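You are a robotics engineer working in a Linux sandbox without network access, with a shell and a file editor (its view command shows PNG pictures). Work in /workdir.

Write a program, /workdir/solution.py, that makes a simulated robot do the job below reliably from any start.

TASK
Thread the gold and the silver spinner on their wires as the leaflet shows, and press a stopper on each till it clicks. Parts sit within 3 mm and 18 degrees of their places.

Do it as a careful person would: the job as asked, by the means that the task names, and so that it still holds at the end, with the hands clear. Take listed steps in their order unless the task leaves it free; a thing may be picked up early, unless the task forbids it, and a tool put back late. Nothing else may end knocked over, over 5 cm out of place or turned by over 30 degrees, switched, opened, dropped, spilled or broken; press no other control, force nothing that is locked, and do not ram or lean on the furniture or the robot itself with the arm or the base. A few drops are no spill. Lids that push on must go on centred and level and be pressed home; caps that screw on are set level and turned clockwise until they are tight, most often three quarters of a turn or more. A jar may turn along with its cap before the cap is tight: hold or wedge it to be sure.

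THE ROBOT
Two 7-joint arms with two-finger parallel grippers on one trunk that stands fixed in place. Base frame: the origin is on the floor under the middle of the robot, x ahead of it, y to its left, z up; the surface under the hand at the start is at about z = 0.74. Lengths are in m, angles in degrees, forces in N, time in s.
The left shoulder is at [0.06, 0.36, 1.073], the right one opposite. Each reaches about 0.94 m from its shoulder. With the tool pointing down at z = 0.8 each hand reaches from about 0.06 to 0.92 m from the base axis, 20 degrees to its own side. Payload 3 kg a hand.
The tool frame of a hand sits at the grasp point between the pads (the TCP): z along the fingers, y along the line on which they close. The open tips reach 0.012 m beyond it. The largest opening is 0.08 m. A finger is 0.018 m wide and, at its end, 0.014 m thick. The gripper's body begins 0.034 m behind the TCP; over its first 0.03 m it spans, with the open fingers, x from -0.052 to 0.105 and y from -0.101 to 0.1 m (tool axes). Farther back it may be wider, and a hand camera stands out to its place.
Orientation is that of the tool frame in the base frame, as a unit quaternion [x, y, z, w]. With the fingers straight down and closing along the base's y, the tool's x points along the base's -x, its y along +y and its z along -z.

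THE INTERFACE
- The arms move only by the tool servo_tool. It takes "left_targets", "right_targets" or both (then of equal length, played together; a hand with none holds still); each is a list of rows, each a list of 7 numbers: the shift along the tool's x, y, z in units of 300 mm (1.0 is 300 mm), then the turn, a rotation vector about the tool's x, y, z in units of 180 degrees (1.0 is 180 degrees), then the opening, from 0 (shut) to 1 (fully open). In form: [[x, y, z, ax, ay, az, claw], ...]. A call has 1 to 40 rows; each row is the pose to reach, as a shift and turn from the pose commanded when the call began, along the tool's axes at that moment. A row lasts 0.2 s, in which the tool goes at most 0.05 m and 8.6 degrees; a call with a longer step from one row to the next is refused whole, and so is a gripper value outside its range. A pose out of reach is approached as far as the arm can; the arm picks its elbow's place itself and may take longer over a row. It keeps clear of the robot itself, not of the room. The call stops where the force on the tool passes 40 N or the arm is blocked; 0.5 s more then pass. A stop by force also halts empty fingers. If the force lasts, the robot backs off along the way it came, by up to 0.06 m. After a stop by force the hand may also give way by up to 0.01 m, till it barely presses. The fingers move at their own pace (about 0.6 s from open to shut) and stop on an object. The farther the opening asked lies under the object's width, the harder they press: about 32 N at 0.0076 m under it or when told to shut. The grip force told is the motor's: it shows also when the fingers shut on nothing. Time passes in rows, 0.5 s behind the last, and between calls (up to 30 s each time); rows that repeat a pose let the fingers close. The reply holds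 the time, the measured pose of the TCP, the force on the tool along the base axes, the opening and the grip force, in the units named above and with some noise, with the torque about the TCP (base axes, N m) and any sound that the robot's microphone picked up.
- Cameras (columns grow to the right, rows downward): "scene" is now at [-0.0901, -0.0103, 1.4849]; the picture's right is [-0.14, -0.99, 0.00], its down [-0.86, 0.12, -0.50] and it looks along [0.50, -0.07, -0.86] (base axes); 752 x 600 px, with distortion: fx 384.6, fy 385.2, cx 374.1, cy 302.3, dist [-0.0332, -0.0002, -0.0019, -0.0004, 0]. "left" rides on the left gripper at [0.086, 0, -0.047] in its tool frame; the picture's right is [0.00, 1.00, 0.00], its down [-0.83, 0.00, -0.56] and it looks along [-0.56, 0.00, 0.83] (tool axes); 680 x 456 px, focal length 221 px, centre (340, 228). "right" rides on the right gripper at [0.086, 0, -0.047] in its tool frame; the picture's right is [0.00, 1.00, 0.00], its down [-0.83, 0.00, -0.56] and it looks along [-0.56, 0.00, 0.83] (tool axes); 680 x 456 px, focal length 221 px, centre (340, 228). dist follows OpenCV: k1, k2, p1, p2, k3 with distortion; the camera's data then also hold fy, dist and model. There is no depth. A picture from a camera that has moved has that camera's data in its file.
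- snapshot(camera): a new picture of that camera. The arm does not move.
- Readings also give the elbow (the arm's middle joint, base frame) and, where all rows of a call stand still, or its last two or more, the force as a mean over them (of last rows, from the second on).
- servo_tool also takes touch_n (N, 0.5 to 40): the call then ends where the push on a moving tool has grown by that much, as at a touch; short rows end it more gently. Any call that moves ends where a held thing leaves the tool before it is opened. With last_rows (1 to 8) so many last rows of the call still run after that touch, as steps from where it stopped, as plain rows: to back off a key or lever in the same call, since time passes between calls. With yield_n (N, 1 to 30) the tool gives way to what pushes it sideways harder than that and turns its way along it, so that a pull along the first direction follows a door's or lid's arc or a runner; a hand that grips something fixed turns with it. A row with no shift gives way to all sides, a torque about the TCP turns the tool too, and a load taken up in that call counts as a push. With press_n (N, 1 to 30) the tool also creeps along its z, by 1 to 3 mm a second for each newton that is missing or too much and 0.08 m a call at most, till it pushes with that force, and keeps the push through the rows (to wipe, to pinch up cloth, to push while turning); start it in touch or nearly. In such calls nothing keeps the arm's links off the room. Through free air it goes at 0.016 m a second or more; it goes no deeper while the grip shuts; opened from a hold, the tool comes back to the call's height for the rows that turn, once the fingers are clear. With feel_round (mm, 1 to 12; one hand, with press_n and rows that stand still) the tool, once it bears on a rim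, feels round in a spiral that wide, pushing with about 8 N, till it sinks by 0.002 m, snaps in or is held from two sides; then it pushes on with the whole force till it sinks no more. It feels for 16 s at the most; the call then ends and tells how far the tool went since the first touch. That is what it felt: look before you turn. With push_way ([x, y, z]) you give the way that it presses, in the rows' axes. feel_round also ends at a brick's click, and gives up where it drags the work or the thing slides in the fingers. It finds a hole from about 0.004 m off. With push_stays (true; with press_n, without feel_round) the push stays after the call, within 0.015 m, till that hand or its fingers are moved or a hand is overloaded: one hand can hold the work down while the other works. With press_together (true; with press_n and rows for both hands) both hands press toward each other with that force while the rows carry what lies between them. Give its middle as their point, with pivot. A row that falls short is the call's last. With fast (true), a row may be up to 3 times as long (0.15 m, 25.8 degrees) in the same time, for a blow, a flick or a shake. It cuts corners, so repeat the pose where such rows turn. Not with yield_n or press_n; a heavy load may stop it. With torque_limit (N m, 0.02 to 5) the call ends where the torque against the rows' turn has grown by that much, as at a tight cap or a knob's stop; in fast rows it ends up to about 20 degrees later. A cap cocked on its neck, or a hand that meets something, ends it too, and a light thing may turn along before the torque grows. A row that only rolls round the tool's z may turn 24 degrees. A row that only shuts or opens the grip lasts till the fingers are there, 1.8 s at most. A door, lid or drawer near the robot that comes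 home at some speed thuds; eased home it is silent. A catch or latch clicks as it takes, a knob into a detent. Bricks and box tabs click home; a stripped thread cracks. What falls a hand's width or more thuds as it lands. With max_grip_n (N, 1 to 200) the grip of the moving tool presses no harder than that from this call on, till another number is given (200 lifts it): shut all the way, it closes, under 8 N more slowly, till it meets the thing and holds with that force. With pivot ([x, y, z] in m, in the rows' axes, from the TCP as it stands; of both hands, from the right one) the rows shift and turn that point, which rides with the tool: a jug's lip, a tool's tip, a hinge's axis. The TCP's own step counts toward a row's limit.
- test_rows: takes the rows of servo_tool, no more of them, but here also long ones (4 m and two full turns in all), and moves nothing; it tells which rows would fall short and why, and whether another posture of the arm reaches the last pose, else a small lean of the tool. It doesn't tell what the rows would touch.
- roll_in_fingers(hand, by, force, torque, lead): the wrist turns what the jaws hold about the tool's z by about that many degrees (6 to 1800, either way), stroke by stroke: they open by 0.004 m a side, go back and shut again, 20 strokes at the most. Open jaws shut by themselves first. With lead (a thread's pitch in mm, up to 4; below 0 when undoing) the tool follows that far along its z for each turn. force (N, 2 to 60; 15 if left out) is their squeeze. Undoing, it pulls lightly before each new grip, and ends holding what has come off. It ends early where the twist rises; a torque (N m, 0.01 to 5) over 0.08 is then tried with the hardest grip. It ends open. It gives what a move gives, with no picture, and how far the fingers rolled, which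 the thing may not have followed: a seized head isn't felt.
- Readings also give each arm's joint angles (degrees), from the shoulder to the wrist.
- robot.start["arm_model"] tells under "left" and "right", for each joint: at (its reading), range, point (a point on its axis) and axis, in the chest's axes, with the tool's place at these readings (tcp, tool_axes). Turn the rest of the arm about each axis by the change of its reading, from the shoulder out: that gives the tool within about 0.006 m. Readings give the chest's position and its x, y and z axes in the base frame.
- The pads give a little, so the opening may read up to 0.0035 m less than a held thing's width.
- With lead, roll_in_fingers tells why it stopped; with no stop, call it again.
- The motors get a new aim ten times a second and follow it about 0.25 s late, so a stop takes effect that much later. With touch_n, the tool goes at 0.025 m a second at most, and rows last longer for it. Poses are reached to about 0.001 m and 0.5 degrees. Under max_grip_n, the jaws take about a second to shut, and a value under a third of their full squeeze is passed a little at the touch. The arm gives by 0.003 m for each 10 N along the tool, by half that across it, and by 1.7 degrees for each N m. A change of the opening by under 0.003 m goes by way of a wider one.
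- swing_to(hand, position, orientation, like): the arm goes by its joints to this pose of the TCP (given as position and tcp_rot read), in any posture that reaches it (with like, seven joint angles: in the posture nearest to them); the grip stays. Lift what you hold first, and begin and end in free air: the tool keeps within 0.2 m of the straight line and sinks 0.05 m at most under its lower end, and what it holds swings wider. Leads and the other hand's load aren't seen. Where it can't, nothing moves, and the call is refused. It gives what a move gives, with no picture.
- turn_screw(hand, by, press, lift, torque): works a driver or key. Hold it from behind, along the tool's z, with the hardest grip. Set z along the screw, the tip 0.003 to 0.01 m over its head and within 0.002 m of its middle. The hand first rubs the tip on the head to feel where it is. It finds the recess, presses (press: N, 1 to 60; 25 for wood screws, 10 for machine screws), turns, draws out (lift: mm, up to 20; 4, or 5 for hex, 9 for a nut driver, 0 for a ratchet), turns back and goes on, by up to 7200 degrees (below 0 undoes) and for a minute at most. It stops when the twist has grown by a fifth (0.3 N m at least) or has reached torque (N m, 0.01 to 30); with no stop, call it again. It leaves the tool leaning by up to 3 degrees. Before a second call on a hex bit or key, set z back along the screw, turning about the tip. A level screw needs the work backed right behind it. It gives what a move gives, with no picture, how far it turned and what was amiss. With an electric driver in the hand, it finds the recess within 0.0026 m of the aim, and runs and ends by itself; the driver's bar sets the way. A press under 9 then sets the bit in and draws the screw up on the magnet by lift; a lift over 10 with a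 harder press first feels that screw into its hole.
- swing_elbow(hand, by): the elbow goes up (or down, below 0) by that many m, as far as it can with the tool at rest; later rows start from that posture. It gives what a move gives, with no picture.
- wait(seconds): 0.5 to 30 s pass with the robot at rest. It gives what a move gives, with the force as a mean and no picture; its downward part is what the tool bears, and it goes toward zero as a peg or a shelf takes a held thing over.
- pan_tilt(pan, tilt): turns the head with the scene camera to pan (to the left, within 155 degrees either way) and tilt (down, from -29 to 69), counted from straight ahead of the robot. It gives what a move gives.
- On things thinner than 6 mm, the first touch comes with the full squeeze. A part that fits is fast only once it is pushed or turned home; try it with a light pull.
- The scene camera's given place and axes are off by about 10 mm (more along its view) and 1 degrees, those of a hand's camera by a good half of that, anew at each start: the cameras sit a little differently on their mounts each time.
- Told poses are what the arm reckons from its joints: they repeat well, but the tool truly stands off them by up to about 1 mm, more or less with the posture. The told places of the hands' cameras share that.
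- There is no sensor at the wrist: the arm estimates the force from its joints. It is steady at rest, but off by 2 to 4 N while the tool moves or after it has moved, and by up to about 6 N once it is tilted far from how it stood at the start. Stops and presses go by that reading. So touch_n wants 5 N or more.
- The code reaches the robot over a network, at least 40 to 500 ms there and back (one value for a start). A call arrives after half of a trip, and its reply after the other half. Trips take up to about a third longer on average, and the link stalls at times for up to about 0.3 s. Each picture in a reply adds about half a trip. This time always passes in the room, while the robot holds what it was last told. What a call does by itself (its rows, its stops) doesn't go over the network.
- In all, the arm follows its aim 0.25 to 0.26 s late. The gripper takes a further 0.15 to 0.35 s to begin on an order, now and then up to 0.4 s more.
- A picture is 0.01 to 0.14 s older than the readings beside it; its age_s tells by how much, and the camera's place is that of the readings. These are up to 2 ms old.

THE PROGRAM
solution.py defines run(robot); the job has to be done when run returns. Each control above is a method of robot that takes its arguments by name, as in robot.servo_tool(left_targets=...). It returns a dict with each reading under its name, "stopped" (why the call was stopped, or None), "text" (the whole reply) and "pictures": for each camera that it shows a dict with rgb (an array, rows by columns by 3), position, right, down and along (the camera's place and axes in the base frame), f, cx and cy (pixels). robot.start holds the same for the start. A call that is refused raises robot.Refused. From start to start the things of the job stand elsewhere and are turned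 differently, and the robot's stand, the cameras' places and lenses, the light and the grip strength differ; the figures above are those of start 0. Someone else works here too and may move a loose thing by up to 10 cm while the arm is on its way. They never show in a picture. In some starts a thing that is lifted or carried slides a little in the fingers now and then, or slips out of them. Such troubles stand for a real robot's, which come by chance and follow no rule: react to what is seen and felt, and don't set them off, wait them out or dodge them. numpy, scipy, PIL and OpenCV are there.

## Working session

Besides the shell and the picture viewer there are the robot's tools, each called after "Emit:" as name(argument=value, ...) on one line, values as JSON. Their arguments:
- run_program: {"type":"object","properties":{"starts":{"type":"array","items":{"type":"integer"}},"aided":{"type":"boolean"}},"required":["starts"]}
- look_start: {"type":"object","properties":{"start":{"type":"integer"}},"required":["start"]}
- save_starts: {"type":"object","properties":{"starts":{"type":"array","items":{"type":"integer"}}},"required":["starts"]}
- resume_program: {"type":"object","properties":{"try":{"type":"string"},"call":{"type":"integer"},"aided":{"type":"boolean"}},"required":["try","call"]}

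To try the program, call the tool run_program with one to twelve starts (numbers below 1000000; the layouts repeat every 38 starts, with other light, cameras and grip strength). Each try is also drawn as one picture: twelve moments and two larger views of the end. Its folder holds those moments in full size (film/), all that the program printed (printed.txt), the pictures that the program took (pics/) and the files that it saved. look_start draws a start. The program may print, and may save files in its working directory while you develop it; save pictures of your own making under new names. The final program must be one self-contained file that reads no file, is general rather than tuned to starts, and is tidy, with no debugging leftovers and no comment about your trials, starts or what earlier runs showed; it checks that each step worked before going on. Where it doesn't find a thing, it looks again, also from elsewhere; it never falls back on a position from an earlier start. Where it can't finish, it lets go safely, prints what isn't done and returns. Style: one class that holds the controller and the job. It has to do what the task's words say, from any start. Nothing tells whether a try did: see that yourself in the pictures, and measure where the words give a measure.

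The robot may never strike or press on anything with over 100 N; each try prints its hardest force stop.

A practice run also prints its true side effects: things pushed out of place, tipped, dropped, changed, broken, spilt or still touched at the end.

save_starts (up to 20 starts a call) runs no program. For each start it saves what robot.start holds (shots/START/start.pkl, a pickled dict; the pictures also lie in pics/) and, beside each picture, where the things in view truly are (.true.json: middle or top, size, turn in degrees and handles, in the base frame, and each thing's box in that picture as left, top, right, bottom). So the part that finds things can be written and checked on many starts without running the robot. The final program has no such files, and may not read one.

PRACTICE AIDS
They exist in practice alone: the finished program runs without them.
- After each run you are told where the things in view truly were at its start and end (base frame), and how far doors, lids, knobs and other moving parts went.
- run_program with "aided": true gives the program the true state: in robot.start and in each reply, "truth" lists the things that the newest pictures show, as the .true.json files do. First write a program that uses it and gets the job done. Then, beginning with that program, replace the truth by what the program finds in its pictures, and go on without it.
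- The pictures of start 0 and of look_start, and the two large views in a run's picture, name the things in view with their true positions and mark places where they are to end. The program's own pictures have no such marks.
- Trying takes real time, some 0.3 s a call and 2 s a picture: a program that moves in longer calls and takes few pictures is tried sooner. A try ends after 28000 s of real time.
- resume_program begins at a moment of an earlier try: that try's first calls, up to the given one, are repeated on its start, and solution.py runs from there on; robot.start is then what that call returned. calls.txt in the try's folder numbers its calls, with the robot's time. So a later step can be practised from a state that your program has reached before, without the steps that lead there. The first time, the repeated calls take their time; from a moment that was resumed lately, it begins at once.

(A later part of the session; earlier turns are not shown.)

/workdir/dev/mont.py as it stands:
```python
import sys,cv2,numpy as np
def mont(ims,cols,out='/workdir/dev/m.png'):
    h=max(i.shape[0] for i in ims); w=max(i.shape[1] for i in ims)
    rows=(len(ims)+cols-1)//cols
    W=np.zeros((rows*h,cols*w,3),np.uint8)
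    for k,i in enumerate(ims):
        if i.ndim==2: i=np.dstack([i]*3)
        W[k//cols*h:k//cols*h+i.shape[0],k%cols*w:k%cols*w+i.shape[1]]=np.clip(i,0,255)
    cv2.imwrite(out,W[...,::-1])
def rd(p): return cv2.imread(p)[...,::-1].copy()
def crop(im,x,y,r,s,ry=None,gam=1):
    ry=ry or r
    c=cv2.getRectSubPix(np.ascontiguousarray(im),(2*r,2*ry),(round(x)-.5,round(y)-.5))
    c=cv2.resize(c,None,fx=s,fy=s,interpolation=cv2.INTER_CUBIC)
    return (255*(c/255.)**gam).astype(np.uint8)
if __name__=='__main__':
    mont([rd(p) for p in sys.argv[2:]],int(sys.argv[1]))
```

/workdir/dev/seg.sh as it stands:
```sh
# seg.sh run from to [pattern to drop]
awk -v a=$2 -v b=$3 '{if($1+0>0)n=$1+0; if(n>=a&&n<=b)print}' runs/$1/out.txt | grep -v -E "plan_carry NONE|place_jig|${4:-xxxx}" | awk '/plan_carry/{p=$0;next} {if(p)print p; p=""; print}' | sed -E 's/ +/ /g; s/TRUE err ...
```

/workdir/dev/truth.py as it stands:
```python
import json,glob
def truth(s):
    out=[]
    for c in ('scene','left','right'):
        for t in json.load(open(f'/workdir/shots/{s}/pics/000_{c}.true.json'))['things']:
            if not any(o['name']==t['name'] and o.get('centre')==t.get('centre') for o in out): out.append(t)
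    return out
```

```bash
cd /workdir && cat src/60_plan.py src/65_push.py
```

```text
# ---------------------------------------------------------------- planning grips
# A grip is the tool's pose in a part's frame. Costs have no unit: about 1 is a slight drawback.

UNFIT = 25.0
GAPS = {7 * MM: 0.0, 3 * MM: 1.5}
FINGER = np.vstack([grid([-9, 9], [0, 20], [12]) * MM, sparse(block((-9, 0, -34), (9, 20, 12), 2.6))])
UPPER_HAND = sparse(np.vstack([
    block((-22, -102, -125), (22, 102, -34), 10), block((-52, -18, -85), (-28, 18, -45), 10),
    block((70, -13, -87), (110, 13, -43), 10), block((25, -13, -95), (70, 13, -65), 10),
    block((-25, -100, -170), (25, 0, -130), 13), drum(47, -300, -100, 13)]))
FOREARM = sparse(np.vstack([block((-52, -125, -160), (52, 55, 0), 21), drum(52, -125, 55, 21)[:, [0, 2, 1]]]))


def fingers(inner, outer):
    """Points on the room that the fingers take up between two openings."""
    x, y, z = FINGER.T
    y = inner / 2 + y / (20 * MM) * ((outer - inner) / 2 + np.interp(z, [-34 * MM, 12 * MM], [28 * MM, 14 * MM]))
    return np.column_stack([x, y, z, x, -y, z]).reshape(-1, 3)


def wrist_of(hand, tools):
    """Frames in the wrist, with y along its hinge and z along the forearm, for the posture with the elbow up."""
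    along = tools[..., :3, 2]
    flange = place_of(tools) - 0.207 * along - shoulder(hand)
    wrist = 0.9 * flange
    for _ in range(3):
        reach, level = np.clip(length(wrist), 0.15, 0.719)[..., None], unit(np.cross(wrist, Z))
        dip = 12 * DEG + np.arccos((reach ** 2 + 0.393 ** 2 - 0.327 ** 2) / (2 * 0.393 * reach))
        forearm = np.cos(dip) * unit(wrist) + np.sin(dip) * np.cross(unit(wrist), level)
        straight = np.interp(dot(along, forearm), [0.6, 0.85], [0, 0.5])[..., None]
        offset = unit(np.cross(np.cross(along, forearm) + straight * level, along))
        wrist = flange - 0.088 * offset
    hinge = np.cross(along, offset)
    return pose(shoulder(hand) + wrist, np.stack([np.cross(hinge, forearm), hinge, forearm], -1))


def excess(value, easy, hard):
    """A cost that is 0 up to an easy value and 4 at a hard one."""
    return 4 * np.maximum((value - easy) / (hard - easy), 0) ** 2


def strain(hand, tools):
    """The cost of the postures that tool poses take."""
    wrists = wrist_of(hand, tools)
    out, hinge = place_of(wrists) - shoulder(hand), wrists[..., :3, 1]
    roll = np.arctan2(dot(hinge, tools[..., :3, 0]), dot(hinge, tools[..., :3, 1])) / DEG
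    twist = np.abs((roll - 45 * SIDE[hand]) % 360 - 180)
    return (sum(excess(length(out), *span) for span in ((0.35, 0.27), (0.5, 1.1), (0.695, 0.717), (0.717, 0.72)))
            + excess(twist, 45, 400) + excess(twist, 125, 152)
            + excess(angle_between(hinge, np.cross(out, Z)), 70 * DEG, 125 * DEG)
            + excess(angle_between(wrists[..., :3, 2], tools[..., :3, 2]), 35 * DEG, -25 * DEG)
            + excess(-SIDE[hand] * np.arctan2(out[..., 1], out[..., 0]), 40 * DEG, 65 * DEG))


def crowding(hand, tools, jaws, reliefs, count=None):
    """The cost of how near the hand comes to things, or a lower bound on it from so many points of each piece."""
    tips, upper = apply(tools, jaws[:count]), apply(tools, UPPER_HAND[:count])
    under_arm = headroom(reliefs[14], apply(wrist_of(hand, tools), FOREARM[:count]))
    return (excess(headroom(reliefs[1], tips), 1.6 * MM, 0.4 * MM)
            + np.minimum(excess(headroom(reliefs[3], tips), 0.5 * MM, -MM), 3)
            + excess(headroom(reliefs[6], upper), 5 * MM, 2 * MM)
            + np.minimum(excess(headroom(reliefs[14], upper), 10 * MM, 0), 2)
            + excess(under_arm, 20 * MM, 5 * MM) + excess(under_arm, 5 * MM, 2.5 * MM))


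def walled_off(hand, tools, reliefs):
    """For which tool poses the hand or the forearm is so deep in something that a shift by a few millimetres won't help."""
    return np.minimum(headroom(reliefs[1], apply(tools, UPPER_HAND)),
                      headroom(reliefs[6], apply(wrist_of(hand, tools), FOREARM))) < -12 * MM


def worst(costs):
    """For each of some options, the highest cost along its path."""
    return costs.max(tuple(range(1, costs.ndim)))


def best_stance(hand, tools, costs, width, reliefs, limit=UNFIT):
    """The cheapest of some tool poses, or paths, with the jaws about a part of that width; None if all pass the limit."""
    best = None
    for gap, gap_cost in GAPS.items():
        jaws, some = fingers(width - MM, width + 2 * gap), np.flatnonzero(costs + gap_cost < limit)
        if not len(some):
            break
        bounds = costs[some] + gap_cost + worst(crowding(hand, tools[some], jaws, reliefs, 60))
        for bound, index in sorted(zip(bounds, some)):
            if bound >= limit:
                break
            cost = costs[index] + gap_cost + crowding(hand, tools[index], jaws, reliefs).max()
            if cost < limit:
                limit = cost
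                best = Record(hand=hand, cost=cost, index=index, tool=tools[index], opening=width + 2 * gap)
    return best


def best_sweep(tips, costs, width, reliefs, aversion):
    """The best plan to take the fingertips of either hand along one of some paths, with the tool at any lean; or None."""
    leans = square(32, 8)
    paths = np.vstack(pose(place_of(tips), rotation(leans * DEG)[:, None, None] @ turn_of(tips)) @ pose(-12 * MM * Z))
    costs = np.add.outer(length(leans) / 8, costs).ravel()
    stances = [best_stance(hand, paths, costs + worst(strain(hand, paths) + aversion(hand, paths)), width, reliefs)
               for hand in SIDE]
    best = min(filter(None, stances), key=lambda stance: stance.cost, default=None)
    return best and Record(hand=best.hand, path=best.tool, pick=altered(best, tool=best.tool[0]), place=Record(tool=best.tool[-1]))


def bumps(hand, tools, opening, relief):
    """How many points of the hand, its load and the forearm come too near to the relief at these tool poses."""
    body = np.vstack([UPPER_HAND, block((-30, -15 - opening / 2 / MM, 0), (30, 15 + opening / 2 / MM, 40), 15)])
    return sum(np.count_nonzero(clearances(relief, points) < 15 * MM)
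               for points in (apply(tools, body), apply(wrist_of(hand, tools), FOREARM)))


def plan_route(hand, start, goal, opening, relief):
    """Waypoints from one tool pose to another: straight up, across as high as need be, and straight down."""
    routes = []
    for detour, level in itertools.product(([], [own_side(hand, *HOME)]), spaced(min(start[2, 3], goal[2, 3]), 1.1, 0.025)):
        first, last = (shifted(end, max(level - end[2, 3], 0) * Z) for end in (start, goal))
        stops = [first, *(pose(place_of(via), turn_of(end)) for via in detour for end in (first, last)), last]
        across = np.vstack([way(hand, one, other, 0.015) for one, other in itertools.pairwise(stops)])
        routes.append((bumps(hand, across, opening, relief), stops + [goal]))
        if routes[-1][0] == 0:
            break
    return min(routes, key=lambda route: route[0])[1]


def hold(poses, width, spins=(0,), waist=0.0, leaf=np.empty((0, 3))):
    """A way to hold a part: the poses that it can be taken to have, its width between the pads, and the
    tool's possible spins about them."""
    return Record(poses=np.reshape(poses, (-1, 4, 4)), width=width, spins=spins, waist=waist, leaf=leaf)


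def both_ways(most, step):
    return np.add.outer([0, 180], spaced(-most, most, step)).ravel()


def spun_round(frame, step=15):
    """A frame turned about its z in even steps, beginning with its y level."""
    return frame @ pose(turn=spun(np.arctan2(frame[2, 1], frame[2, 0]) / DEG + np.arange(0, 360, step)))


def true_hold(sighting):
    """The hold across the bore, which threading needs."""
    sort, frames = sighting.sort, spun_round(sighting.pose)
    if sort.family == "blade":
        return hold(sighting.pose, 2 * sort.radius, both_ways(40, 10), leaf=sort.leaf)
    if sort.family == "bead":
        frames = np.vstack([frames, frames @ pose(turn=FINGERS_DOWN)])
    return hold(frames, 2 * sort.radius, waist=sort.waist)


def rough_holds(sighting):
    """Holds that are only good for laying a part elsewhere; their poses are about upright, whatever the part's is."""
    sort, frame = sighting.sort, true_hold(sighting).poses[0]
    middle = pose(apply(frame, sort.waist * Z), spun(yaw_of(frame)))
    if sort.family == "blade":
        middle = pose(place_of(frame), rotation(np.arctan2(frame[1, 0], frame[0, 0]) * Z))
        return [hold(rolled, 2 * sort.radius + 2 * MM, both_ways(40, 10), leaf=apply(inverse(rolled) @ frame, sort.leaf))
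                for rolled in middle @ pose(MM * Z, rotation(np.outer([0, -13, 13], DEG * X)))]
    if sort.family == "body" and abs(frame[2, 2]) < 0.7:
        return [hold(middle, 2 * sort.radius + 2 * MM, both_ways(40, 10))]
    radius = sort.radius if abs(frame[2, 2]) > 0.95 else min(sort.extent, sort.radius + 3 * MM)
    return [hold(spun_round(pose(place_of(frame)), 7.5), 2 * radius)]


def leaf_hold(blade):
    """A rough hold across a blade's leaf, at the height of its lower edge."""
    edges = apply(blade.pose, LEAF_WAIST + np.outer([-0.5, 0.5], LEAF_WIDTH * Y))
    return hold(pose([*edges.mean(0)[:2], edges[:, 2].min()], spun(yaw_of(blade.pose))), LEAF_WIDTH, both_ways(20, 5))


def righting_tilt(part):
    """The degrees by which to tilt a roughly held part, so that it comes to lie better than it did."""
    if nearest_rest(part.sort, part.pose)[0] < 2:
        return 0
    return 90 if part.sort.family == "stopper" else -35


def pinches(leaf, grip):
    x, y, z = apply(inverse(grip), leaf).T
    return np.any((np.abs(x) < 9.5 * MM) & (z < 12.5 * MM) & (np.abs(y) > 3.5 * MM))


def lean_of(tools):
    return angle_between(tools[..., :3, 2], -Z) / DEG


def plan_carry(holds, reliefs, goal, aversion, limit=5):
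    """The best hand and grip to bring a part from among the reliefs to one of a goal's poses, or None.

    A goal has poses, their costs and its own reliefs; aversion(hand, tools) gives further costs.
    """
    offsets = grid(spaced(-6, 6, 1.5), [0], spaced(3, 9, 1))
    offset_costs = (offsets[:, 0] / 4) ** 2 + ((offsets[:, 2] - 4) / 3.5) ** 2
    best = None
    for held, hand in itertools.product(holds, sorted(SIDE, key=lambda hand: -SIDE[hand] * holds[0].poses[0, 1, 3])):
        spin, pitch = grid(held.spins, spaced(-100, 100, 10)).T
        grips = pose(held.waist * Z, attitude(spin, pitch))
        grip_costs = np.add.outer(6 * np.sin(spin * DEG) ** 2, offset_costs)
        picks, places = held.poses @ grips[:, None], goal.poses @ grips[:, None]
        pick_costs = (strain(hand, picks) + aversion(hand, picks) + excess(lean_of(picks), 42, 55)
                      + excess(np.abs(picks[..., 2, 1]), 0, 0.4))
        pick_costs[pick_costs < limit] += UNFIT * walled_off(hand, picks[pick_costs < limit], reliefs)
        place_costs = strain(hand, places) + aversion(hand, places) + excess(lean_of(places), 0, 110) + goal.costs
        bounds = grip_costs[..., None] + (pick_costs + place_costs.min(1)[:, None])[:, None]
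        options = np.argwhere(bounds < limit)
        tools = picks[options[:, 0], options[:, 2]] @ pose(-offsets[options[:, 1]] * MM)
        jaws = fingers(held.width - MM, held.width + 2 * min(GAPS))
        bounds = bounds[tuple(options.T)] + crowding(hand, tools, jaws, reliefs, 20)
        for n in np.argsort(bounds):
            g, k, p = options[n]
            grip, spare = grips[g] @ pose(-offsets[k] * MM), limit - grip_costs[g, k]
            if bounds[n] >= 0.9 * limit:
                break
            if pinches(held.leaf, grip):
                continue
            pick = best_stance(hand, tools[[n]], pick_costs[g, [p]], held.width, reliefs, spare - place_costs[g].min())
            place = pick and best_stance(hand, goal.poses @ grip, place_costs[g], held.width, goal.reliefs,
                                         spare - pick.cost)
            if place:
                limit = grip_costs[g, k] + pick.cost + place.cost
                best = Record(hand=hand, grip=grip, width=held.width, pick=pick, place=place, cost=limit)
    return best if best or limit == UNFIT else plan_carry(holds, reliefs, goal, aversion, UNFIT)


def wire_goal(jig, wire, step, reliefs):
    """Where a part may be let go on its wire. A blade had best point outward at once."""
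    sort, seat = STEPS[step][wire], seat_height(step)
    lowest = max(seat + 1.5 * MM, WIRE_TIP - 26 * MM)
    heights = [seat] if sort.family == "stopper" else np.arange(lowest, WIRE_TIP - sort.half, 4 * MM)[:4]
    height, spin = grid(heights, np.arange(-165, 181, 15)).T
    costs = (height - height[0]) / (12 * MM) + (sort.family == "blade") * (spin != 0) * (5 + np.abs(spin) / 60)
    return Record(poses=on_wire(jig, wire, height, spin), costs=costs, reliefs=reliefs, heights=height, spins=spin)


def plan_swing(hub, spin, reliefs, aversion):
    """A plan to swing a blade that is so many degrees from its pose at a hub back toward it, as far as one sweep can."""
    forks = pose(FORK + np.outer([0, 0, 3, 3], MM * Z), attitude([0, 180, 0, 180]))
    for most in (90, 45, 20):
        aim = spin - np.clip(spin, -most, most)
        arc = hub @ pose(turn=spun(spaced(spin, aim - FORK_LAG * np.sign(spin), 5)))
        if plan := best_sweep(arc @ forks[:, None], [0, 0, 2, 2], FORK_WIDTH, reliefs, aversion):
            return altered(plan, spin=aim)
    return None


def table_goal(bench, reliefs, near, height, tilt):
    """Poses at that height and tilt over a free patch of the table, in easy reach and not far from a place."""
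    room = cv2.distanceTransform(np.uint8(reliefs[1] == 0), cv2.DIST_L2, 5) * MM
    spots = grid(spaced(max(0.42, bench.table[0, 3] - 0.3), 0.68, 0.01), spaced(-0.35, 0.25, 0.01), [TABLE + height])
    spot = spots[np.argmax(np.minimum(room[cells(spots)], 0.08) - 0.05 * length(spots - near))]
    return Record(poses=pose(spot, spun(np.arange(0, 360, 15)) @ rotation(tilt * DEG * Y)), costs=0, reliefs=reliefs)


# ---------------------------------------------------------------- planning pushes
# A stroke is a straight and level path of the tool on which a fingertip skims the ground toward a part.

PUSHING = (6 * MM, 78 * MM)  # the openings at which the fingers push together and singly
# The spans of a stroke's figures: the tool's yaw, pitch and roll, which finger leads, the heading,
# how far beside and before the part it begins (in shares of the part's size) and its length.
STROKE_SPANS = np.array([(-30, 390), (-45, 45), (-15, 15), (-1, 1), (-30, 390), (-1, 1), (0.3, 1), (0.03, 0.13)])
FINGER_CORE = np.array([(-5, -3.5, -200), (5, 3.5, 10)]) * MM  # a box that lies 4 mm under the skin of a finger


def rested(part, frames, ground):
    """The poses in which a part comes to rest after it was pushed to these."""
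    sort, rest = part.sort, part.sort.rests[nearest_rest(part.sort, part.pose)[0]]
    yaws = yaw_of(turn_of(frames @ inverse(part.pose) @ true_hold(part).poses[0]) @ yawed_rolled_tilted(rest).T)
    return rest_poses(sort, apply(frames, sort.middle), rest + np.outer(yaws, X), ground)


def awkwardness(sort, frames, reliefs):
    """About what it would cost to pick a part up, for each of some poses that differ in place and yaw alone."""
    part = Record(sort=sort, pose=frames[0])
    held = true_hold(part)
    spin, pitch, offset = grid(both_ways(25, 25) if len(held.leaf) else [0], spaced(-105, 105, 15), [-4, 4]).T
    grips = pose(held.waist * Z, attitude(spin, pitch)) @ pose((np.outer(offset, X) - 8.5 * Z) * MM)
    grips = inverse(part.pose) @ held.poses[::2, None] @ grips
    costs = 12 * np.sin(spin * DEG) ** 2 + excess(lean_of(part.pose @ grips), 42, 55)
    usable = (costs < 6) & ~np.array([[pinches(held.leaf, grip) for grip in row] for row in grips])
    tools, jaws, least = frames[:, None] @ grips[usable], fingers(held.width, held.width + 2 * min(GAPS)), np.inf
    for hand in SIDE:
        postures = costs[usable] + strain(hand, tools)
        likely = np.arange(len(tools))[:, None], np.argsort(postures + crowding(hand, tools, jaws, reliefs, 16))[:, :5]
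        least = np.minimum(least, np.min(postures[likely] + crowding(hand, tools[likely], jaws, reliefs, 300), 1, initial=1e6))
    return least


def pushed(part, paths, opening, friction):
    """For each of some strokes, the poses through which it slides a part, given the friction at the finger."""
    frames, stride = [np.tile(part.pose, (len(paths), 1, 1))], place_of(paths[:, -1] - paths[:, 0]) / 80
    for count in range(80):
        tools, points = shifted(paths[:, 0], count * stride), apply(frames[-1], part.sort.outside)
        away = apply(inverse(tools), points)
        away[..., 1] -= np.sign(away[..., 1]) * (opening / 2 + 7 * MM)
        away -= np.clip(away, *FINGER_CORE)
        contact, middle = (np.arange(len(paths)), length(away).argmin(1)), apply(frames[-1], part.sort.middle)
        normal = unit(np.einsum("nij,nj->ni", turn_of(tools), away[contact]) * [1, 1, 0] + 0.01 * stride)
        sideways, lever = np.cross(Z, normal), np.cross(Z, points[contact] - middle) / part.sort.footing
        sticking = stride - lever * (dot(lever, stride) / (1 + dot(lever, lever)))[:, None]
        slant = np.clip(dot(sticking, sideways) / np.maximum(dot(sticking, normal), 1e-9), -friction, friction)
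        force = normal + slant[:, None] * sideways
        depth = np.clip(4 * MM - length(away[contact]), 0, 1.5 * length(stride))
        shift = force * (depth / np.maximum(1 + dot(lever, force) * dot(lever, normal), 0.5))[:, None]
        turn = rotation(np.outer(dot(lever, shift) / part.sort.footing, Z))
        frames.append(pose(middle + shift, turn) @ pose(-middle) @ frames[-1])
    return np.stack(frames[::5], 1)


def strokes_for(figures, part, opening, relief):
    """The strokes that rows of figures describe, and which of them begin clear of the part and low enough to meet it."""
    yaw, pitch, roll, side, heading, aside, before, distance = figures.T
    ahead, turns = spun(heading) @ X, attitude(yaw, pitch) @ rotation(np.outer(roll * DEG, X))
    starts = (middle_of(part) + part.sort.extent * aside[:, None] * np.cross(Z, ahead)
              - (part.sort.extent + 22 * MM) * before[:, None] * ahead)
    tools = pose(starts, turns) @ pose(np.outer(np.sign(side), (opening / 2 + 7 * MM) * Y) - 12 * MM * Z)
    paths = shifted(tools[:, None], np.linspace(0, distance[:, None] * ahead, 13, axis=1))
    jaws, cloud = fingers(opening, opening), cloud_of(part)
    tips = apply(paths, jaws[jaws[:, 2] > 11 * MM][:16])
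    lifts = 1.6 * MM - headroom(relief, tips).min(1)
    paths[..., 2, 3] += lifts[:, None]
    clear = headroom(heaped(relief, [cloud + circle(4 * MM, 12)[:, None] + 4 * MM * Z]), apply(paths[:, 0], jaws[:300])) > 0
    return paths, clear & (tips[..., 2].min((1, 2)) + lifts < cloud[:, 2].max() - 6 * MM)


def rate_strokes(hand, opening, paths, costs, part, reliefs):
    """The full costs of the likelier strokes, which tell above all how hard it is to grip the part afterward."""
    jaws, ends = fingers(opening, opening), paths[:, [0, -1]]
    costs = costs + worst(strain(hand, ends) + lean_of(ends) / 20)
    some = np.flatnonzero(costs < 12)
    some = some[costs[some] + worst(crowding(hand, ends[some], jaws, reliefs, 250)) < 12][:200]
    totals = np.full(len(paths), np.inf)
    totals[some] = [costs[index] + crowding(hand, paths[index], jaws, reliefs).max() for index in some]
    for sway, friction in ((2 * MM, 0.2), (-2 * MM, 0.2), (0, 1.0))[:3 * len(some)]:
        astray = sway * np.cross(Z, unit(place_of(paths[some, -1:] - paths[some, :1])))
        frames = pushed(part, shifted(paths[some], astray), opening, friction)
        jams = np.count_nonzero(clearances(reliefs[1], apply(frames, part.sort.outside)) < -2.5 * MM, axis=-1)
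        idle = length(apply(frames[:, -1], part.sort.outside) - apply(part.pose, part.sort.outside)).max(1) < 10 * MM
        grip_costs = awkwardness(part.sort, rested(part, frames[:, -1], reliefs[1]), reliefs)
        totals[some] += (jams.max(1) - jams[:, 0] + UNFIT * idle + 4 * np.log1p(grip_costs)) / 3
    return totals


def plan_push(part, reliefs, favourites, aversion):
    """A stroke that pushes a part to where it is easier to grip, or None. Its figures join the favourites.

    Strokes are drawn by lot, and then again and again ever closer round the best ones.
    """
    def best_of(figures, hand, opening):
        paths, usable = strokes_for(figures, part, opening, reliefs[3])
        costs = rate_strokes(hand, opening, paths, np.where(usable, aversion(hand, paths[:, 0]), np.inf), part, reliefs)
        best = np.argsort(costs)[:12]
        pick = Record(tool=paths[best[0], 0], opening=opening, cost=(costs[best[0]] + 20 * opening) / 3)
        return Record(hand=hand, pick=pick, place=Record(tool=paths[best[0], -1]), figures=figures[best])

    def near(figures, spread, count):
        return np.vstack([figures, np.clip(lots.normal(np.tile(figures, (count, 1)), spread * (high - low)), low, high)])

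    lots, (low, high) = np.random.default_rng(len(favourites)), STROKE_SPANS.T
    drawn = np.vstack([*(near(figures, 0.01, 15) for figures in favourites[-3:]), lots.uniform(low, high, (15000, len(low)))])
    plans = [best_of(drawn, hand, opening) for hand in SIDE for opening in PUSHING]
    for spread, count in ((0.08, 2), (0.05, 1), (0.025, 1)):
        plans.sort(key=lambda plan: plan.pick.cost)
        plans = [best_of(near(plan.figures, spread, 150), plan.hand, plan.pick.opening) for plan in plans[:count]]
    favourites.append(plans[0].figures[:1])
    plans[0].pick.cost += np.clip(2 * plans[0].pick.cost - 10, 0, 4)  # for the further pushes that it will take
    return plans[0] if plans[0].pick.cost < 16.5 else None


# ---------------------------------------------------------------- planning to shove the jig

JIG_LEEWAY = 43 * MM  # how far the jig may end from where it stood
JIG_FOOTING = 0.1  # how far from its middle it rubs on the table
JIG_SOLE = block((-99, -36, 1), (99, 36, 1), 4)
# Where the jig can be pushed, as frames on its sides with x pointing inward.
JIG_TOUCHES = np.array([pose(turn=spun(heading + side)) @ pose(np.array([-depth, aside, 12]) * MM)
                        for heading, depth, asides in ((0, 100, [0]), (90, 37.5, [-85, -45, 0, 45, 85]))
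                        for side in (0, 180) for aside in asides])
NO_JIG = pose(-Z)


def plan_nudge(bench, target, reliefs, aversion):
    """A stroke that pushes the jig nearer to a target pose, or None. Its jig is where that should get to."""
    def costs_at_end(hand, tools):
        ends = shifted(tools, (motion @ wanted + 8 * MM) * touch[:3, 0])
        return aversion(hand, tools) + strain(hand, ends) + crowding(hand, ends, fingers(0, 0), fixtures, 300)

    error, fixtures, plans = inverse(bench.jig) @ target, obstacles(with_jig(bench, NO_JIG), []), []
    wanted = place_of(error) + JIG_FOOTING * error[1, 0] * Z
    motions = JIG_TOUCHES[:, :3, 0] + np.cross(place_of(JIG_TOUCHES), JIG_TOUCHES[:, :3, 0]) * Z / JIG_FOOTING
    gains, (back, yaw) = unit(motions) @ wanted, grid([14, 20, 26, 32], np.arange(0, 360, 90)).T
    for touch, motion, gain in zip(bench.jig @ JIG_TOUCHES, motions, gains):
        x, y, turn = gain * unit(motion)
        after = bench.jig @ pose([x, y, 0], rotation(turn / JIG_FOOTING * Z))
        tips = touch @ pose(np.outer(-back * MM, X), attitude(yaw))
        if gain > max(gains.max() / 2, 4 * MM) and headroom(fixtures[1], apply(after, JIG_SOLE)) > 0:
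            if plan := best_sweep(tips[:, None], back / 20 + 12 * (1 - gain / gains.max()), MM, reliefs, costs_at_end):
                jaws = apply(inverse(touch) @ plan.pick.tool, fingers(plan.pick.opening, plan.pick.opening))
                distance = motion @ wanted - jaws[jaws[:, 2] < 13 * MM, 0].max()
                plans.append(altered(plan, jig=after, place=Record(tool=shifted(plan.pick.tool, distance * touch[:3, 0]))))
    return min(plans, key=lambda plan: plan.pick.cost, default=None)


def plan_shove(part, goal, bench, slid, reliefs_for, aversion):
    """The first stroke toward a target pose of the jig that lets the arm carry a part off to a goal; or None.

    The jig has been slid so far already. reliefs_for gives the reliefs without a part or with the jig elsewhere.
    """
    def grip_cost(target):
        carry = plan_carry(rough_holds(part)[:1], reliefs_for(without=part, jig=target), goal, aversion, UNFIT)
        return carry.pick.cost if carry else np.inf

    if grip_cost(NO_JIG) > UNFIT / 2:
        return None
    slides = square(JIG_LEEWAY, 11 * MM) @ turn_of(bench.jig).T
    targets = shifted(bench.jig, slides[(length(slides) < JIG_LEEWAY + MM) & (length(slides - slid) > 8 * MM)] - slid)
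    targets = targets[headroom(obstacles(with_jig(bench, NO_JIG), [])[3], apply(targets, JIG_SOLE)) > 0]
    on_parts = headroom(reliefs_for(jig=NO_JIG)[3], apply(targets, JIG_SOLE)) < 0
    travels = np.abs(place_of(inverse(bench.jig) @ targets)).sum(1)
    costs = 6 * on_parts + travels / (20 * MM) + [grip_cost(target) for target in targets]
    for best in np.argsort(costs)[:np.count_nonzero(costs < UNFIT)]:
        jig, strokes = bench.jig, []
        while len(strokes) < 4 and (stroke := plan_nudge(altered(bench, jig=jig), targets[best], reliefs_for(jig=jig), aversion)):
            jig = stroke.jig
            strokes.append(stroke)
        if strokes and length(apply(jig, JIG_SOLE) - apply(targets[best], JIG_SOLE)).max() < 8 * MM:
            strokes[0].pick.cost = (costs[best] + max(stroke.pick.cost for stroke in strokes)) / 3
            return altered(strokes[0], target=targets[best])
    return None
```

```bash
cd /workdir && sed -n 285,316p src/90_job.py; W=180 sh dev/seg.sh 030_start43 730 900 "fit_jig|sight "
```

```text
        for _ in range(8):
            plan = planner(*arguments, self.aversion)
            if not plan:
                break
            self.use(plan.hand)
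            if self.can_reach(plan.pick.tool) and self.can_reach(plan.place.tool):
                return plan
        return None

    def goal_on(self, wire):
        return wire_goal(self.bench.jig, wire, len(self.stacks[wire]), self.reliefs(wires=[1 - wire]))

    def options(self, part, wire):
        """What can be done about a part: deeds, their costs over that of the grip, their planners and what those take.

        The part is threaded at once. If it lies awkwardly, it is first laid on a free patch of the table
        or pushed out of its corner, or the jig makes way for the arm.
        """
        reliefs = self.reliefs(without=part)
        yield "thread", 0, plan_carry, [true_hold(part)], reliefs, self.goal_on(wire)
        patch = table_goal(self.bench, self.reliefs(), place_of(part.pose), 0.02, righting_tilt(part))
        yield "lay", 4, plan_carry, rough_holds(part), reliefs, patch
        if part.sort.family == "blade":
            yield "lay by the leaf", 6, plan_carry, [leaf_hold(part)], reliefs, patch
        yield "push", 6.5, plan_push, part, reliefs, self.strokes
        yield "shove", 8, plan_shove, part, patch, self.bench, self.slid, self.reliefs

    def choose_plan(self, part, wire):
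        """The cheapest plan for a part; a deed costs more each time that it has to be repeated."""
        best = None
        for deed, extra, *planning in self.options(part, wire):
            extra += 2 * self.deeds.count((deed, part.sort.name))
 733 1137 plan_nudge [748.4 -21.9 740. ] t0 y-79 l c5.4 lean8 to [750.2 -31.5 740. ] t0 y-79 
 747 1158 plan_nudge [750.7 -32.7 740. ] t0 y-79 NONE 
 747 1158 ===== grey stopper
 761 1171 plan_carry l c9.0(5.6,0.7) p30>30 w12 o[-3. 9.] 
 767 1180 set_jaws width 10.8 F[-2. -0.1 2.9] 
 777 1193 sight_in_hand 0.31 moved [-0.1 0. -0.2] turned [ 0. -0. 0.] E [-0.1 -0. -0.1] t0 y-113 
 777 1193 sight_in_hand 0.31 moved [-0.1 0. -0.2] turned [ 0. -0. 0.] E [-0.1 -0. -0.1] t0 y-113 
 777 1193 sight_in_hand 0.33 moved [-0.1 0. -0.2] turned [0. 1.9 0. ] E [-0. -0. -0.1] t0 y-113 
 785 1204 creep True 900.2:0/0 897.9:-1/0 896.7:-0/1 894.5:-1/1
 796 1218 creep True 894.2:0/0 894.1:1/0 893.5:2/0 893.5:4/2 893.5:5/1 893.5:5/1 893.5:6/1 892.6:7/1 892.3:8/2 891.6:7/2 891.6:8/4
Setback: the stopper didn't click.
 804 1232 ===== grey stopper
 815 1248 plan_carry r c2.7(0.9,1.1) p0>0 w12 o[-0. 7.] 
Setback: the jig has been moved.
 823 1262 ===== grey stopper
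 832 1270 plan_carry r c1.2(0.1,0.4) p0>0 w12 o[-0. 7.] 
 838 1278 set_jaws width 11.1 F[-2.3 1.6 0.4] 
 845 1286 sight_in_hand 0.46 moved [-0.5 0. -1. ] turned [-0. 0. -0.] E [ 0.2 -0.3 -0.4] t0 y-105 
 845 1286 sight_in_hand 0.46 moved [-0.5 0. -1. ] turned [-0. 0. -0.] E [ 0.2 -0.3 -0.4] t0 y-105 
 845 1286 sight_in_hand 0.47 moved [-0.5 0. -0.9] turned [-0. 1.2 0. ] E [ 0.2 -0.3 -0.4] t0 y-105 
 850 1294 creep True 896.5:0/0 895.3:0/0 892.8:0/1 890.8:0/1
 854 1298 ! snap [759.6 -76.7 888. ] [-1.6, -1.4, 0.6]
 854 1299 creep False 890.0:0/0 889.0:0/0 889.0:0/0 888.0:0/1
 861 1307 sight_on_wire silver blade 0.60 dz-0.4 [758.9 -76.7 856.2] t8 y-79 E [ 0. 0.3 -0.3] t9 y-79 
 861 1307 sight_on_wire grey stopper 0.55 dz1.0 [759.1 -76.6 881.5] t0 y-79 E [0.1 0.4 0.5] t0 y-105 
 865 1311 sight_on_wire silver blade 0.58 dz-0.2 [758.9 -76.6 856.4] t8 y-79 E [ 0. 0.4 -0.2] t9 y-79 
 865 1311 sight_on_wire grey stopper 0.51 dz0.9 [759.1 -76.5 881.4] t0 y-79 E [0.1 0.5 0.4] t0 y-105 
 870 1319 sight_on_wire gold blade 0.54 dz-0.3 [739.4 30.8 856.3] t9 y-160 E [ 1.1 -0.3 -0.2] t9 y-159 
 870 1319 sight_on_wire grey stopper 0.48 dz1.3 [739.4 30.7 881.8] t0 y101 E [ 1.4 -0.3 0.8] t0 y-119 
 870 1319 plan_swing l c4.6 lean0 101>11 
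 886 1348 sight_on_wire gold blade 0.49 dz-0.6 [738.4 31.8 856. ] t8 y118 E [ 0.3 -0.3 -0.6] t9 y119 
 886 1348 plan_swing l c4.3 lean25 16>0 
```

```bash
cd /workdir && W=220 sh dev/seg.sh 030_start43 865 1100 "xxxxx"; cat runs/030_start43/printed.txt | tail -40; W=200 sh dev/seg.sh 030_start43 640 750 "fit_jig|sight "
```

```text
 865 1311 fit_jig True 0.82 [748.5 -22.5 740. ] t0 y-79 
 865 1311 sight_on_wire silver blade 0.58 dz-0.2 [758.9 -76.6 856.4] t8 y-79 E [ 0. 0.4 -0.2] t9 y-79 
 865 1311 sight_on_wire grey stopper 0.51 dz0.9 [759.1 -76.5 881.4] t0 y-79 E [0.1 0.5 0.4] t0 y-105 
 870 1319 fit_jig True 0.81 [749.6 -23.3 740. ] t0 y-79 
 870 1319 sight_on_wire gold blade 0.54 dz-0.3 [739.4 30.8 856.3] t9 y-160 E [ 1.1 -0.3 -0.2] t9 y-159 
 870 1319 sight_on_wire grey stopper 0.48 dz1.3 [739.4 30.7 881.8] t0 y101 E [ 1.4 -0.3 0.8] t0 y-119 
 870 1319 plan_swing l c4.6 lean0 101>11 
 886 1348 fit_jig True 0.75 [748.5 -22.2 740. ] t0 y-79 
 886 1348 sight_on_wire gold blade 0.49 dz-0.6 [738.4 31.8 856. ] t8 y118 E [ 0.3 -0.3 -0.6] t9 y119 
 886 1348 plan_swing l c4.3 lean25 16>0 
 901 1369 fit_jig True 0.43 [748.9 -22.4 740. ] t0 y-79 
 901 1369 sight_on_wire gold blade 0.48 dz-0.5 [738.6 31.5 856.1] t9 y117 E [ 0.6 -0.6 -0.5] t9 y118 
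 901 1369 plan_swing l c4.3 lean0 16>0 
 916 1390 fit_jig True 0.42 [748.4 -22.3 740. ] t0 y-79 
 916 1390 sight_on_wire gold blade 0.49 dz-0.5 [738.3 31.6 856.1] t8 y112 E [ 0.2 -0. -0.5] t9 y114 
 916 1390 plan_swing l c4.2 lean0 11>0 
 935 1414 fit_jig False 0.40 [748.9 -22.3 740. ] t0 y-79 
 935 1414 sight_on_wire gold blade 0.50 dz-0.4 [738.6 31.6 856.2] t8 y112 E [ 0.5 0.1 -0.3] t9 y114 
 935 1414 plan_swing l c4.2 lean0 10>0 
 953 1436 fit_jig False 0.39 [748.8 -22. 740. ] t0 y-79 
 953 1436 sight_on_wire gold blade 0.49 dz-0.2 [738.5 31.9 856.4] t9 y121 E [ 0.1 0.6 -0.2] t9 y121 
 953 1436 plan_swing l c4.0 lean0 19>0 
 971 1459 fit_jig False 0.35 [748.9 -21.7 740. ] t0 y-79 
 971 1459 sight_on_wire gold blade 0.42 dz0.6 [738.6 32.3 857.2] t9 y120 E [0.1 0.9 0.6] t9 y121 
Not done: the gold blade doesn't point outward.
 973 1465 END cpu 450 [7, 7]
 643 939 set_jaws width 11.1 F[-2.7 1.5 0.4] 
 651 950 sight_in_hand 0.31 moved [-0.3 0. -0.7] turned [-0. 0. 0.] E [-0.7 -0.9 -0. ] t0 y-117 
 651 950 sight_in_hand 0.31 moved [-0.3 0. -0.7] turned [-0. 0. 0.] E [-0.7 -0.9 -0. ] t0 y-117 
 651 950 sight_in_hand 0.34 moved [-0.2 0. -0.4] turned [ 0. 2.5 -0. ] E [-0.5 -0.9 0.3] t0 y-117 
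 658 960 creep True 896.5:0/0 894.4:0/0 892.5:0/1 890.6:0/0
 661 962 ! snap [729.1 64.1 887.9] [-2.2, 0.2, 1.6]
 661 964 creep False 889.3:0/0 888.8:1/0 887.9:0/1
 668 973 sight_on_wire gold blade 0.58 dz-0.1 [728.9 64. 856.5] t8 y103 E [ 0.4 -0.1 0. ] t9 y102 
 668 973 sight_on_wire grey stopper 0.54 dz1.3 [728.9 64. 881.8] t0 y103 E [ 0.9 -1. 0.8] t0 y-117 
 668 973 ===== grey stopper
 668 973 plan_push NONE (20s)
 668 973 plan_carry l c10.2(5.7,1.1) p30>30 w12 o[-4.5 9. ] 
 668 973 plan_shove l c14.3 to [751.3 -31.3 740. ] t0 y-77 (10s)
 672 1009 choose_plan shove 12.8 (31s)
 676 1015 plan_push NONE (19s)
 676 1015 plan_carry l c9.0(5.0,0.7) p30>30 w12 o[-4.5 9. ] 
 676 1015 plan_shove l c13.1 to [751.3 -31.3 740. ] t0 y-77 (11s)
 678 1015 choose_plan shove 12.4 (30s)
 685 1057 ! row 18 (left hand): F changed by as much as was asked None [726.3 87.6 762. ] [-0.5, -1.5, 1.2]
 691 1068 plan_nudge [739.5 -28.1 740. ] t0 y-71 l c3.8 lean11 to [749.7 -24.7 740. ] t0 y-76 
 705 1092 plan_nudge [754.2 -19.4 740. ] t0 y-83 l c4.9 lean18 to [755.7 -30.7 740. ] t0 y-83 
 719 1115 plan_nudge [756.3 -32.3 740. ] t0 y-83 l c6.0 lean16 to [748. -33.3 740. ] t0 y-79 
 733 1137 plan_nudge [748.4 -21.9 740. ] t0 y-79 l c5.4 lean8 to [750.2 -31.5 740. ] t0 y-79 
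 747 1158 plan_nudge [750.7 -32.7 740. ] t0 y-79 NONE 
 747 1158 ===== grey stopper
```

```bash
cd /workdir && cat dev/t3.py; OMP_NUM_THREADS=1 python dev/t3.py 030_start43 gold jig | tail -40; grep -n "FORK" src/*.py
```

```text
exec(open('/workdir/dev/lib.py').read())
seen=[]
for t,n,k in records(sys.argv[1]):
    if t!='shot': continue
    for x in k['truth']:
        if any(w in x['name'] for w in sys.argv[2:]):
            c=np.array(x['centre'])*1e3
            if not any(a==x['name'] and length(c-d)<2 for a,d in seen):
                print(n,x['name'],c,x['yaw'],x['tilt']); seen.append((x['name'],c))
b=Record(**k['bench']); print(p6(b.jig),p6(b.leaflet))
4 spinner jig [741.  11. 811.] -77.0 0
4 gold spinner blade [586. 244. 745.] -124.0 44
22 gold spinner board [738. 247. 769.] -90.0 0
438 gold spinner blade [725.  78. 919.] 104.0 1
440 gold spinner blade [724.  78. 884.] 104.0 1
457 gold spinner blade [726.  76. 840.] 103.0 9
691 spinner jig [739. -29. 811.] -71.0 0
691 gold spinner blade [710.  22. 840.] -174.0 9
705 spinner jig [754. -19. 811.] -83.0 0
705 gold spinner blade [737.  32. 840.] -165.0 9
719 spinner jig [755. -22. 811.] -83.0 0
719 gold spinner blade [738.  30. 840.] -165.0 9
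733 spinner jig [749. -22. 811.] -79.0 0
733 gold spinner blade [728.  28. 840.] -162.0 9
886 gold spinner blade [733.  42. 840.] 119.0 9
[748.91 -21.69 740.    -0.     0.   -79.2 ] [924.81  -1.48 740.    -0.    -0.   -89.14]
src/27_parts.py:75:FORK = np.array([18, 0, -13]) * MM  # where the fingertips are, in a blade's frame, when they straddle its leaf
src/27_parts.py:76:FORK_WIDTH = 25 * MM
src/27_parts.py:77:FORK_LAG = 8  # the degrees by which the leaf trails the fingers that swing it
src/60_plan.py:237:    forks = pose(FORK + np.outer([0, 0, 3, 3], MM * Z), attitude([0, 180, 0, 180]))
src/60_plan.py:240:        arc = hub @ pose(turn=spun(spaced(spin, aim - FORK_LAG * np.sign(spin), 5)))
src/60_plan.py:241:        if plan := best_sweep(arc @ forks[:, None], [0, 0, 2, 2], FORK_WIDTH, reliefs, aversion):
src/90_job.py:551:        self.set_jaws(FORK_WIDTH)
```

```bash
cd /workdir && sed -n '868,975p' runs/030_start43/calls.txt | cut -c1-150; cat dev/lib.py
```

```text
868 1317.2 s servo_tool
869 1318.6 s servo_tool
870 1318.8 s snapshot
871 1321.5 s servo_tool
872 1325.2 s swing_to
873 1325.4 s test_rows
874 1325.5 s test_rows
875 1329.1 s servo_tool
876 1330.6 s servo_tool
877 1333.5 s servo_tool
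878 1334.9 s servo_tool
879 1339.8 s servo_tool
880 1341.7 s servo_tool
881 1343.5 s servo_tool
882 1343.8 s test_rows
883 1345.3 s servo_tool
884 1346.6 s servo_tool
885 1348.1 s servo_tool
886 1348.2 s snapshot
887 1349.4 s test_rows
888 1349.6 s test_rows
889 1351.1 s servo_tool
890 1353.2 s servo_tool
891 1354.7 s servo_tool
892 1357.5 s servo_tool
893 1359.0 s servo_tool
894 1360.9 s servo_tool
895 1362.5 s servo_tool
896 1364.4 s servo_tool
897 1364.6 s test_rows
898 1366.2 s servo_tool
899 1368.0 s servo_tool
900 1369.3 s servo_tool
901 1369.5 s snapshot
902 1370.5 s test_rows
903 1370.7 s test_rows
904 1372.0 s servo_tool
905 1373.9 s servo_tool
906 1375.4 s servo_tool
907 1378.2 s servo_tool
908 1379.9 s servo_tool
909 1381.8 s servo_tool
910 1383.5 s servo_tool
911 1385.3 s servo_tool
912 1385.5 s test_rows
913 1387.1 s servo_tool
914 1388.3 s servo_tool
915 1389.8 s servo_tool
916 1390.0 s snapshot
917 1391.2 s test_rows
918 1391.3 s test_rows
919 1392.6 s servo_tool
920 1394.3 s servo_tool
921 1395.8 s servo_tool
922 1398.8 s servo_tool
923 1400.5 s servo_tool
924 1402.2 s servo_tool
925 1403.8 s servo_tool
926 1405.7 s servo_tool
927 1406.0 s test_rows
928 1407.5 s servo_tool
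929 1408.8 s servo_tool
930 1410.0 s servo_tool
931 1410.2 s snapshot
932 1410.9 s test_rows
933 1412.3 s servo_tool
934 1413.7 s servo_tool
935 1413.9 s snapshot
936 1415.1 s test_rows
937 1415.2 s test_rows
938 1416.9 s servo_tool
939 1418.4 s servo_tool
940 1421.5 s servo_tool
941 1423.2 s servo_tool
942 1424.8 s servo_tool
943 1426.3 s servo_tool
944 1428.2 s servo_tool
945 1428.4 s test_rows
946 1430.0 s servo_tool
947 1431.2 s servo_tool
948 1432.7 s servo_tool
949 1432.8 s snapshot
950 1433.6 s test_rows
951 1434.9 s servo_tool
952 1436.4 s servo_tool
953 1436.5 s snapshot
954 1437.5 s test_rows
955 1437.7 s test_rows
956 1439.6 s servo_tool
957 1441.0 s servo_tool
958 1443.9 s servo_tool
959 1445.6 s servo_tool
960 1447.6 s servo_tool
961 1449.3 s servo_tool
962 1451.2 s servo_tool
963 1451.4 s test_rows
964 1452.9 s servo_tool
965 1454.2 s servo_tool
966 1455.7 s servo_tool
967 1455.8 s snapshot
968 1456.4 s test_rows
969 1457.8 s servo_tool
970 1459.2 s servo_tool
971 1459.4 s snapshot
972 1461.2 s servo_tool
973 1464.9 s swing_to
import sys,glob,pickle,time,os
sys.path.insert(0,'/workdir/dev')
from mont import *
from truth import truth
for f in sorted(glob.glob('/workdir/src/[0-8]*.py')): exec(compile(open(f).read(),f,'exec'))
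np.set_printoptions(precision=2,suppress=True,linewidth=200)
def draw(view,items,centre=None,r=40,s=5,gam=.65,ry=None):
    ry=ry or r
    if centre is None: centre=place_of(items[0][1])
    c=np.rint(np.clip(project(view,centre)[0],-500,1500))
    im=np.ascontiguousarray(crop(view.rgb,c[0],c[1],r,s,ry,gam=gam))
    for (form,P),col in zip(items,[(0,255,0),(0,200,255),(255,255,0)]*9):
        m=match(form,P[None],view,.8); px=project(view,m.points[0])[0]
        for q,sh,su in zip(px,m.shown[0],m.support[0]):
            if sh: cv2.circle(im,tuple(np.rint(((q-c+[r,ry]+.5)*s-.5)*16).astype(int).tolist()),20,col if su>.3 else (255,0,0),-1,cv2.LINE_AA,4)
    return im
def label(im,t):
    im=np.ascontiguousarray(im)
    for k,l in enumerate(str(t).split('\n')): cv2.putText(im,l,(3,13+14*k),0,.42,(255,255,0),1,cv2.LINE_AA)
    return im
def mk(rgb,cam):
    h=np.ones((456,680),bool); h[3:-3,3:-3]=0
    return Record(rgb=rgb,camera=cam,f=220.8,centre=np.array([339.5,227.5]),hidden=h,edges=None)
def fit_dims(maker,q,groups,sd,slack=[.01]*3+[.3]*3,widths=(2,2,1.5,1.5,1,1,.8,.8,.7,.7)):
    """groups: list of [pose, views]"""
    q=np.array(q,float); q0=q.copy(); n=len(q); sd=np.broadcast_to(sd,n)
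    for wd in widths:
        H=np.diag(1/sd**2); b=-(q-q0)/sd**2; keep=[]
        f=maker(q); fs=[maker(q+d*1e-3) for d in np.eye(n)]
        for g in groups:
            A=[]
            for v in g[1]:
                m=match(f,g[0][None],v,wd); p=m.pull[0]; pts=m.points[0]
                Jq=np.array([((outline(k,g[0][None],place_of(v.camera))[0][0]-pts)*p*1e3).sum(1) for k in fs]).T
                A.append(np.c_[p,np.cross(pts-place_of(g[0]),p),Jq,m.miss[0]]*m.support[0][:,None]**.5)
            A=np.vstack(A); N=A.T@A; Pi=np.linalg.inv(N[:6,:6]+np.diag(1/np.maximum(g[2] if len(g)>2 else slack,1e-6)**2))
            S=N[6:,6:]-N[6:,:6]@Pi@N[:6,6:]; H+=S[:-1,:-1]; b+=S[:-1,-1]; keep.append((Pi,N))
        d=np.linalg.solve(H,b); q+=d
        for g,(Pi,N) in zip(groups,keep):
            s=Pi@(N[:6,-1]-N[:6,6:-1]@d); g[0]=pose(place_of(g[0])+s[:3],rotation(s[3:])@turn_of(g[0]))
    print('q',q,'sd',np.sqrt(np.diag(np.linalg.inv(H)))*.4)
    return q
def tilt(P): return angle_between(P[:3,2],Z)/DEG
def pic(rgb,cam): return dict(rgb=rgb,position=cam[:3,3],right=cam[:3,0],down=cam[:3,1],along=cam[:3,2],f=220.8,cx=340,cy=228)
def p6(M): return np.r_[place_of(M)*1e3,rotation_vector(turn_of(M))/DEG]
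S12=[0,3,4,6,7,11,15,16,21,22,25,29]
NOM=pose([.086,0,-.047],rotation(np.array([-26.79,-26.79,87.06])*DEG))
def survey(s,C=None):
    L=pickle.load(open(f'/workdir/runs/009_start{s}/log.pkl','rb')); C=pickle.load(open('/workdir/dev/cal9b.pkl','rb')) if C is None else C
    off={h:np.mean([place_of(l[4])-place_of(l[3]@inverse(NOM)) for l in L if l[0]==h],0) for h in SIDE}
    return [make_view(pic(l[2],l[3]),shifted(l[3]@inverse(NOM),off[l[0]]),C.get((s,l[0]),NOM),l[5]) for l in L]
def run8():
    x=np.array([-0.16,6.05,2.35,0.18,0.03,0.02]); C=pickle.load(open('/workdir/dev/cal9b.pkl','rb'))[0,'right']
    W={'a':.035,'b':.035,'done':.035,'body':.035}
    return [make_view(pic(l[1],l[2]),l[3],C,W.get(l[0],.0146 if i<17 else .0108)) for i,l in enumerate(pickle.load(open('/workdir/runs/008_start0/log.pkl','rb')))]
import warnings; warnings.simplefilter('ignore',RuntimeWarning)
KIND={k.name:k for st in STEPS for k in st}
def kind_of(t): return KIND[t['name'].replace('spinner ','').replace('wire ','grey ')]
def parts_truth(s): return [t for t in truth(s%38) if 'board' not in t['name'] and 'jig' not in t['name']]
def scene(s):
    V=survey(s); b=pickle.load(open('/workdir/dev/bench9.pkl','rb'))[s]
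    for i,v in enumerate(V): v.rgb=np.clip(v.rgb*b.gain['right' if i<8 else 'left'],0,255).astype('u1')
    return V,b
def true_sighting(t,V,b,n=4):
    k=kind_of(t); c=np.array(t['centre']); near=nearest_windows(V,c,45*MM,n,b.ground)
    return sight(k,c,near,b,3*MM+k.extent/4),near
def stack_clouds(jig,counts): return [cloud_of(Record(sort=STEPS[k][w],pose=on_wire(jig,w,seat_height(k)))) for w in (0,1) for k in range(counts[w])]
def pitch_of(T): return np.arctan2(T[2,0],-T[2,2])/DEG
def describe(p): return 'NONE' if not p else '%s c%.1f(%.1f,%.1f) p%d>%d w%d o%s'%(p.hand[0],p.cost,p.pick.cost,p.place.cost,round(pitch_of(p.pick.tool)),round(pitch_of(p.place.tool)),p.width*1e3,np.rint(place_of(inverse(p.grip))[::2]*1e3))
def topview(b,L,f,r=60,tool=None,op=None,txt=''):
    R=obstacles(b,[cloud_of(g) for g in L if g is not f])[1]; im=cv2.applyColorMap(np.uint8(np.minimum(np.sqrt(R.astype(float))*25,255)),cv2.COLORMAP_BONE)[...,::-1].copy()
    im[cells(cloud_of(f))]=(255,200,0); im[cells(apply(f.pose,f.sort.core))]=(255,0,0)
    if tool is not None: p=fingers(op,op); im[cells(apply(tool,p[p[:,2]>0]))]=(0,255,0)
    c=cells(place_of(f.pose)); return label(cv2.resize(im[c[0]-r:c[0]+r,c[1]-r:c[1]+r][::-1,::-1],(240,240),interpolation=0),txt)
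def case(s):
    b=pickle.load(open('dev/bench9.pkl','rb'))[s]; b.ground=ground_of(b); return b,[Record(sort=KIND[n],pose=P) for n,P in pickle.load(open('dev/loose9.pkl','rb'))[s]]
def records(d):
    with open(glob.glob(f'/workdir/runs/{d}/log.pkl')[0],'rb') as f:
        while f.peek(1): yield pickle.load(f)
def as_sighting(a): return a and Record(sort=KIND[a[0]],pose=a[1],rating=.5)
def shots(d,by=None):
    for t,n,k in records(d):
        if t!='shot' or by and k['by'] not in by.split(): continue
        r=Record(**k,n=n,run=d); p={**r.picture}; p['rgb']=np.uint8(np.minimum(cv2.imdecode(p['rgb'],1)*r.gains[r.hand],255)); r.view=make_view(p,r.tool,r.mounts[r.hand],r.width)
        r.held=as_sighting(r.held); r.loose=[as_sighting(a) for a in r.loose]; r.stacks=[[as_sighting(a) for a in s] for s in r.stacks]; r.bench=r.bench and Record(**r.bench); yield r
def true_of(r,sort,near):
    c=[t for t in r.truth if t['name'].replace('spinner ','').replace('wire ','grey ')==sort.name]
    return min(c,key=lambda t:length(near-t['centre'])) if c else None
def run_scene(d):
    R=[]
    for r in shots(d,'survey'):
        R.append(r)
        if len(R)==16: break
    k=next(k for t,n,k in records(d) if k['bench']); b=Record(**k['bench']); b.ground=ground_of(b); V=[]; T={}
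    for r in R:
        p={**r.picture}; p['rgb']=np.uint8(np.minimum(cv2.imdecode(p['rgb'],1)*k['gains'][r.hand],255)); V.append(make_view(p,r.tool,k['mounts'][r.hand],r.width))
        for t in r.truth:
            if t['name'].split()[-1] in ('bead','body','blade','stopper'): T[t['name'],'stopper' in t['name'] and tuple(np.round(t['centre'],2))]=t
    return V,b,list(T.values())
def case(s):
    b,L=pickle.load(open(f'/workdir/dev/cases/{s}.pkl','rb')); b=Record(**b); b.ground=ground_of(b); return b,[as_sighting(a) for a in L]
def save_case(s,b,F): pickle.dump(({k:v for k,v in vars(b).items() if k!='ground'},[(f.sort.name,f.pose) for f in F]),open(f'/workdir/dev/cases/{s}.pkl','wb'))
def views_of(s):
    return scene(s)[0] if s in S12 else run_scene(os.path.basename(glob.glob(f'/workdir/runs/01[578]_start{s}')[0]))[0]
def hard_case(key):
    """bench, part, other clouds, stack counts"""
    s,name=key.split(':')[:2]
    if '_' in s:
        k=next(k for t,n,k in records(s) if t=='shot' and n>=int(key.split(':')[2])); b=Record(**k['bench']); b.ground=ground_of(b); L=[as_sighting(a) for a in k['loose']]
    else: b,L=case(int(s))
    f=max([f for f in L if f.sort.name.startswith(name)],key=lambda f:f.pose[0,3]); step=next(k for k,st in enumerate(STEPS) if any(f.sort is d for d in st))
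    C=[cloud_of(g) for g in L if g is not f and (any(g.sort is d for st in STEPS[step+1:] for d in st) or g.sort is STEPS[step][1] and step<6)]
    return b,f,C,[step+(f.sort is STEPS[step][1]),step]
```

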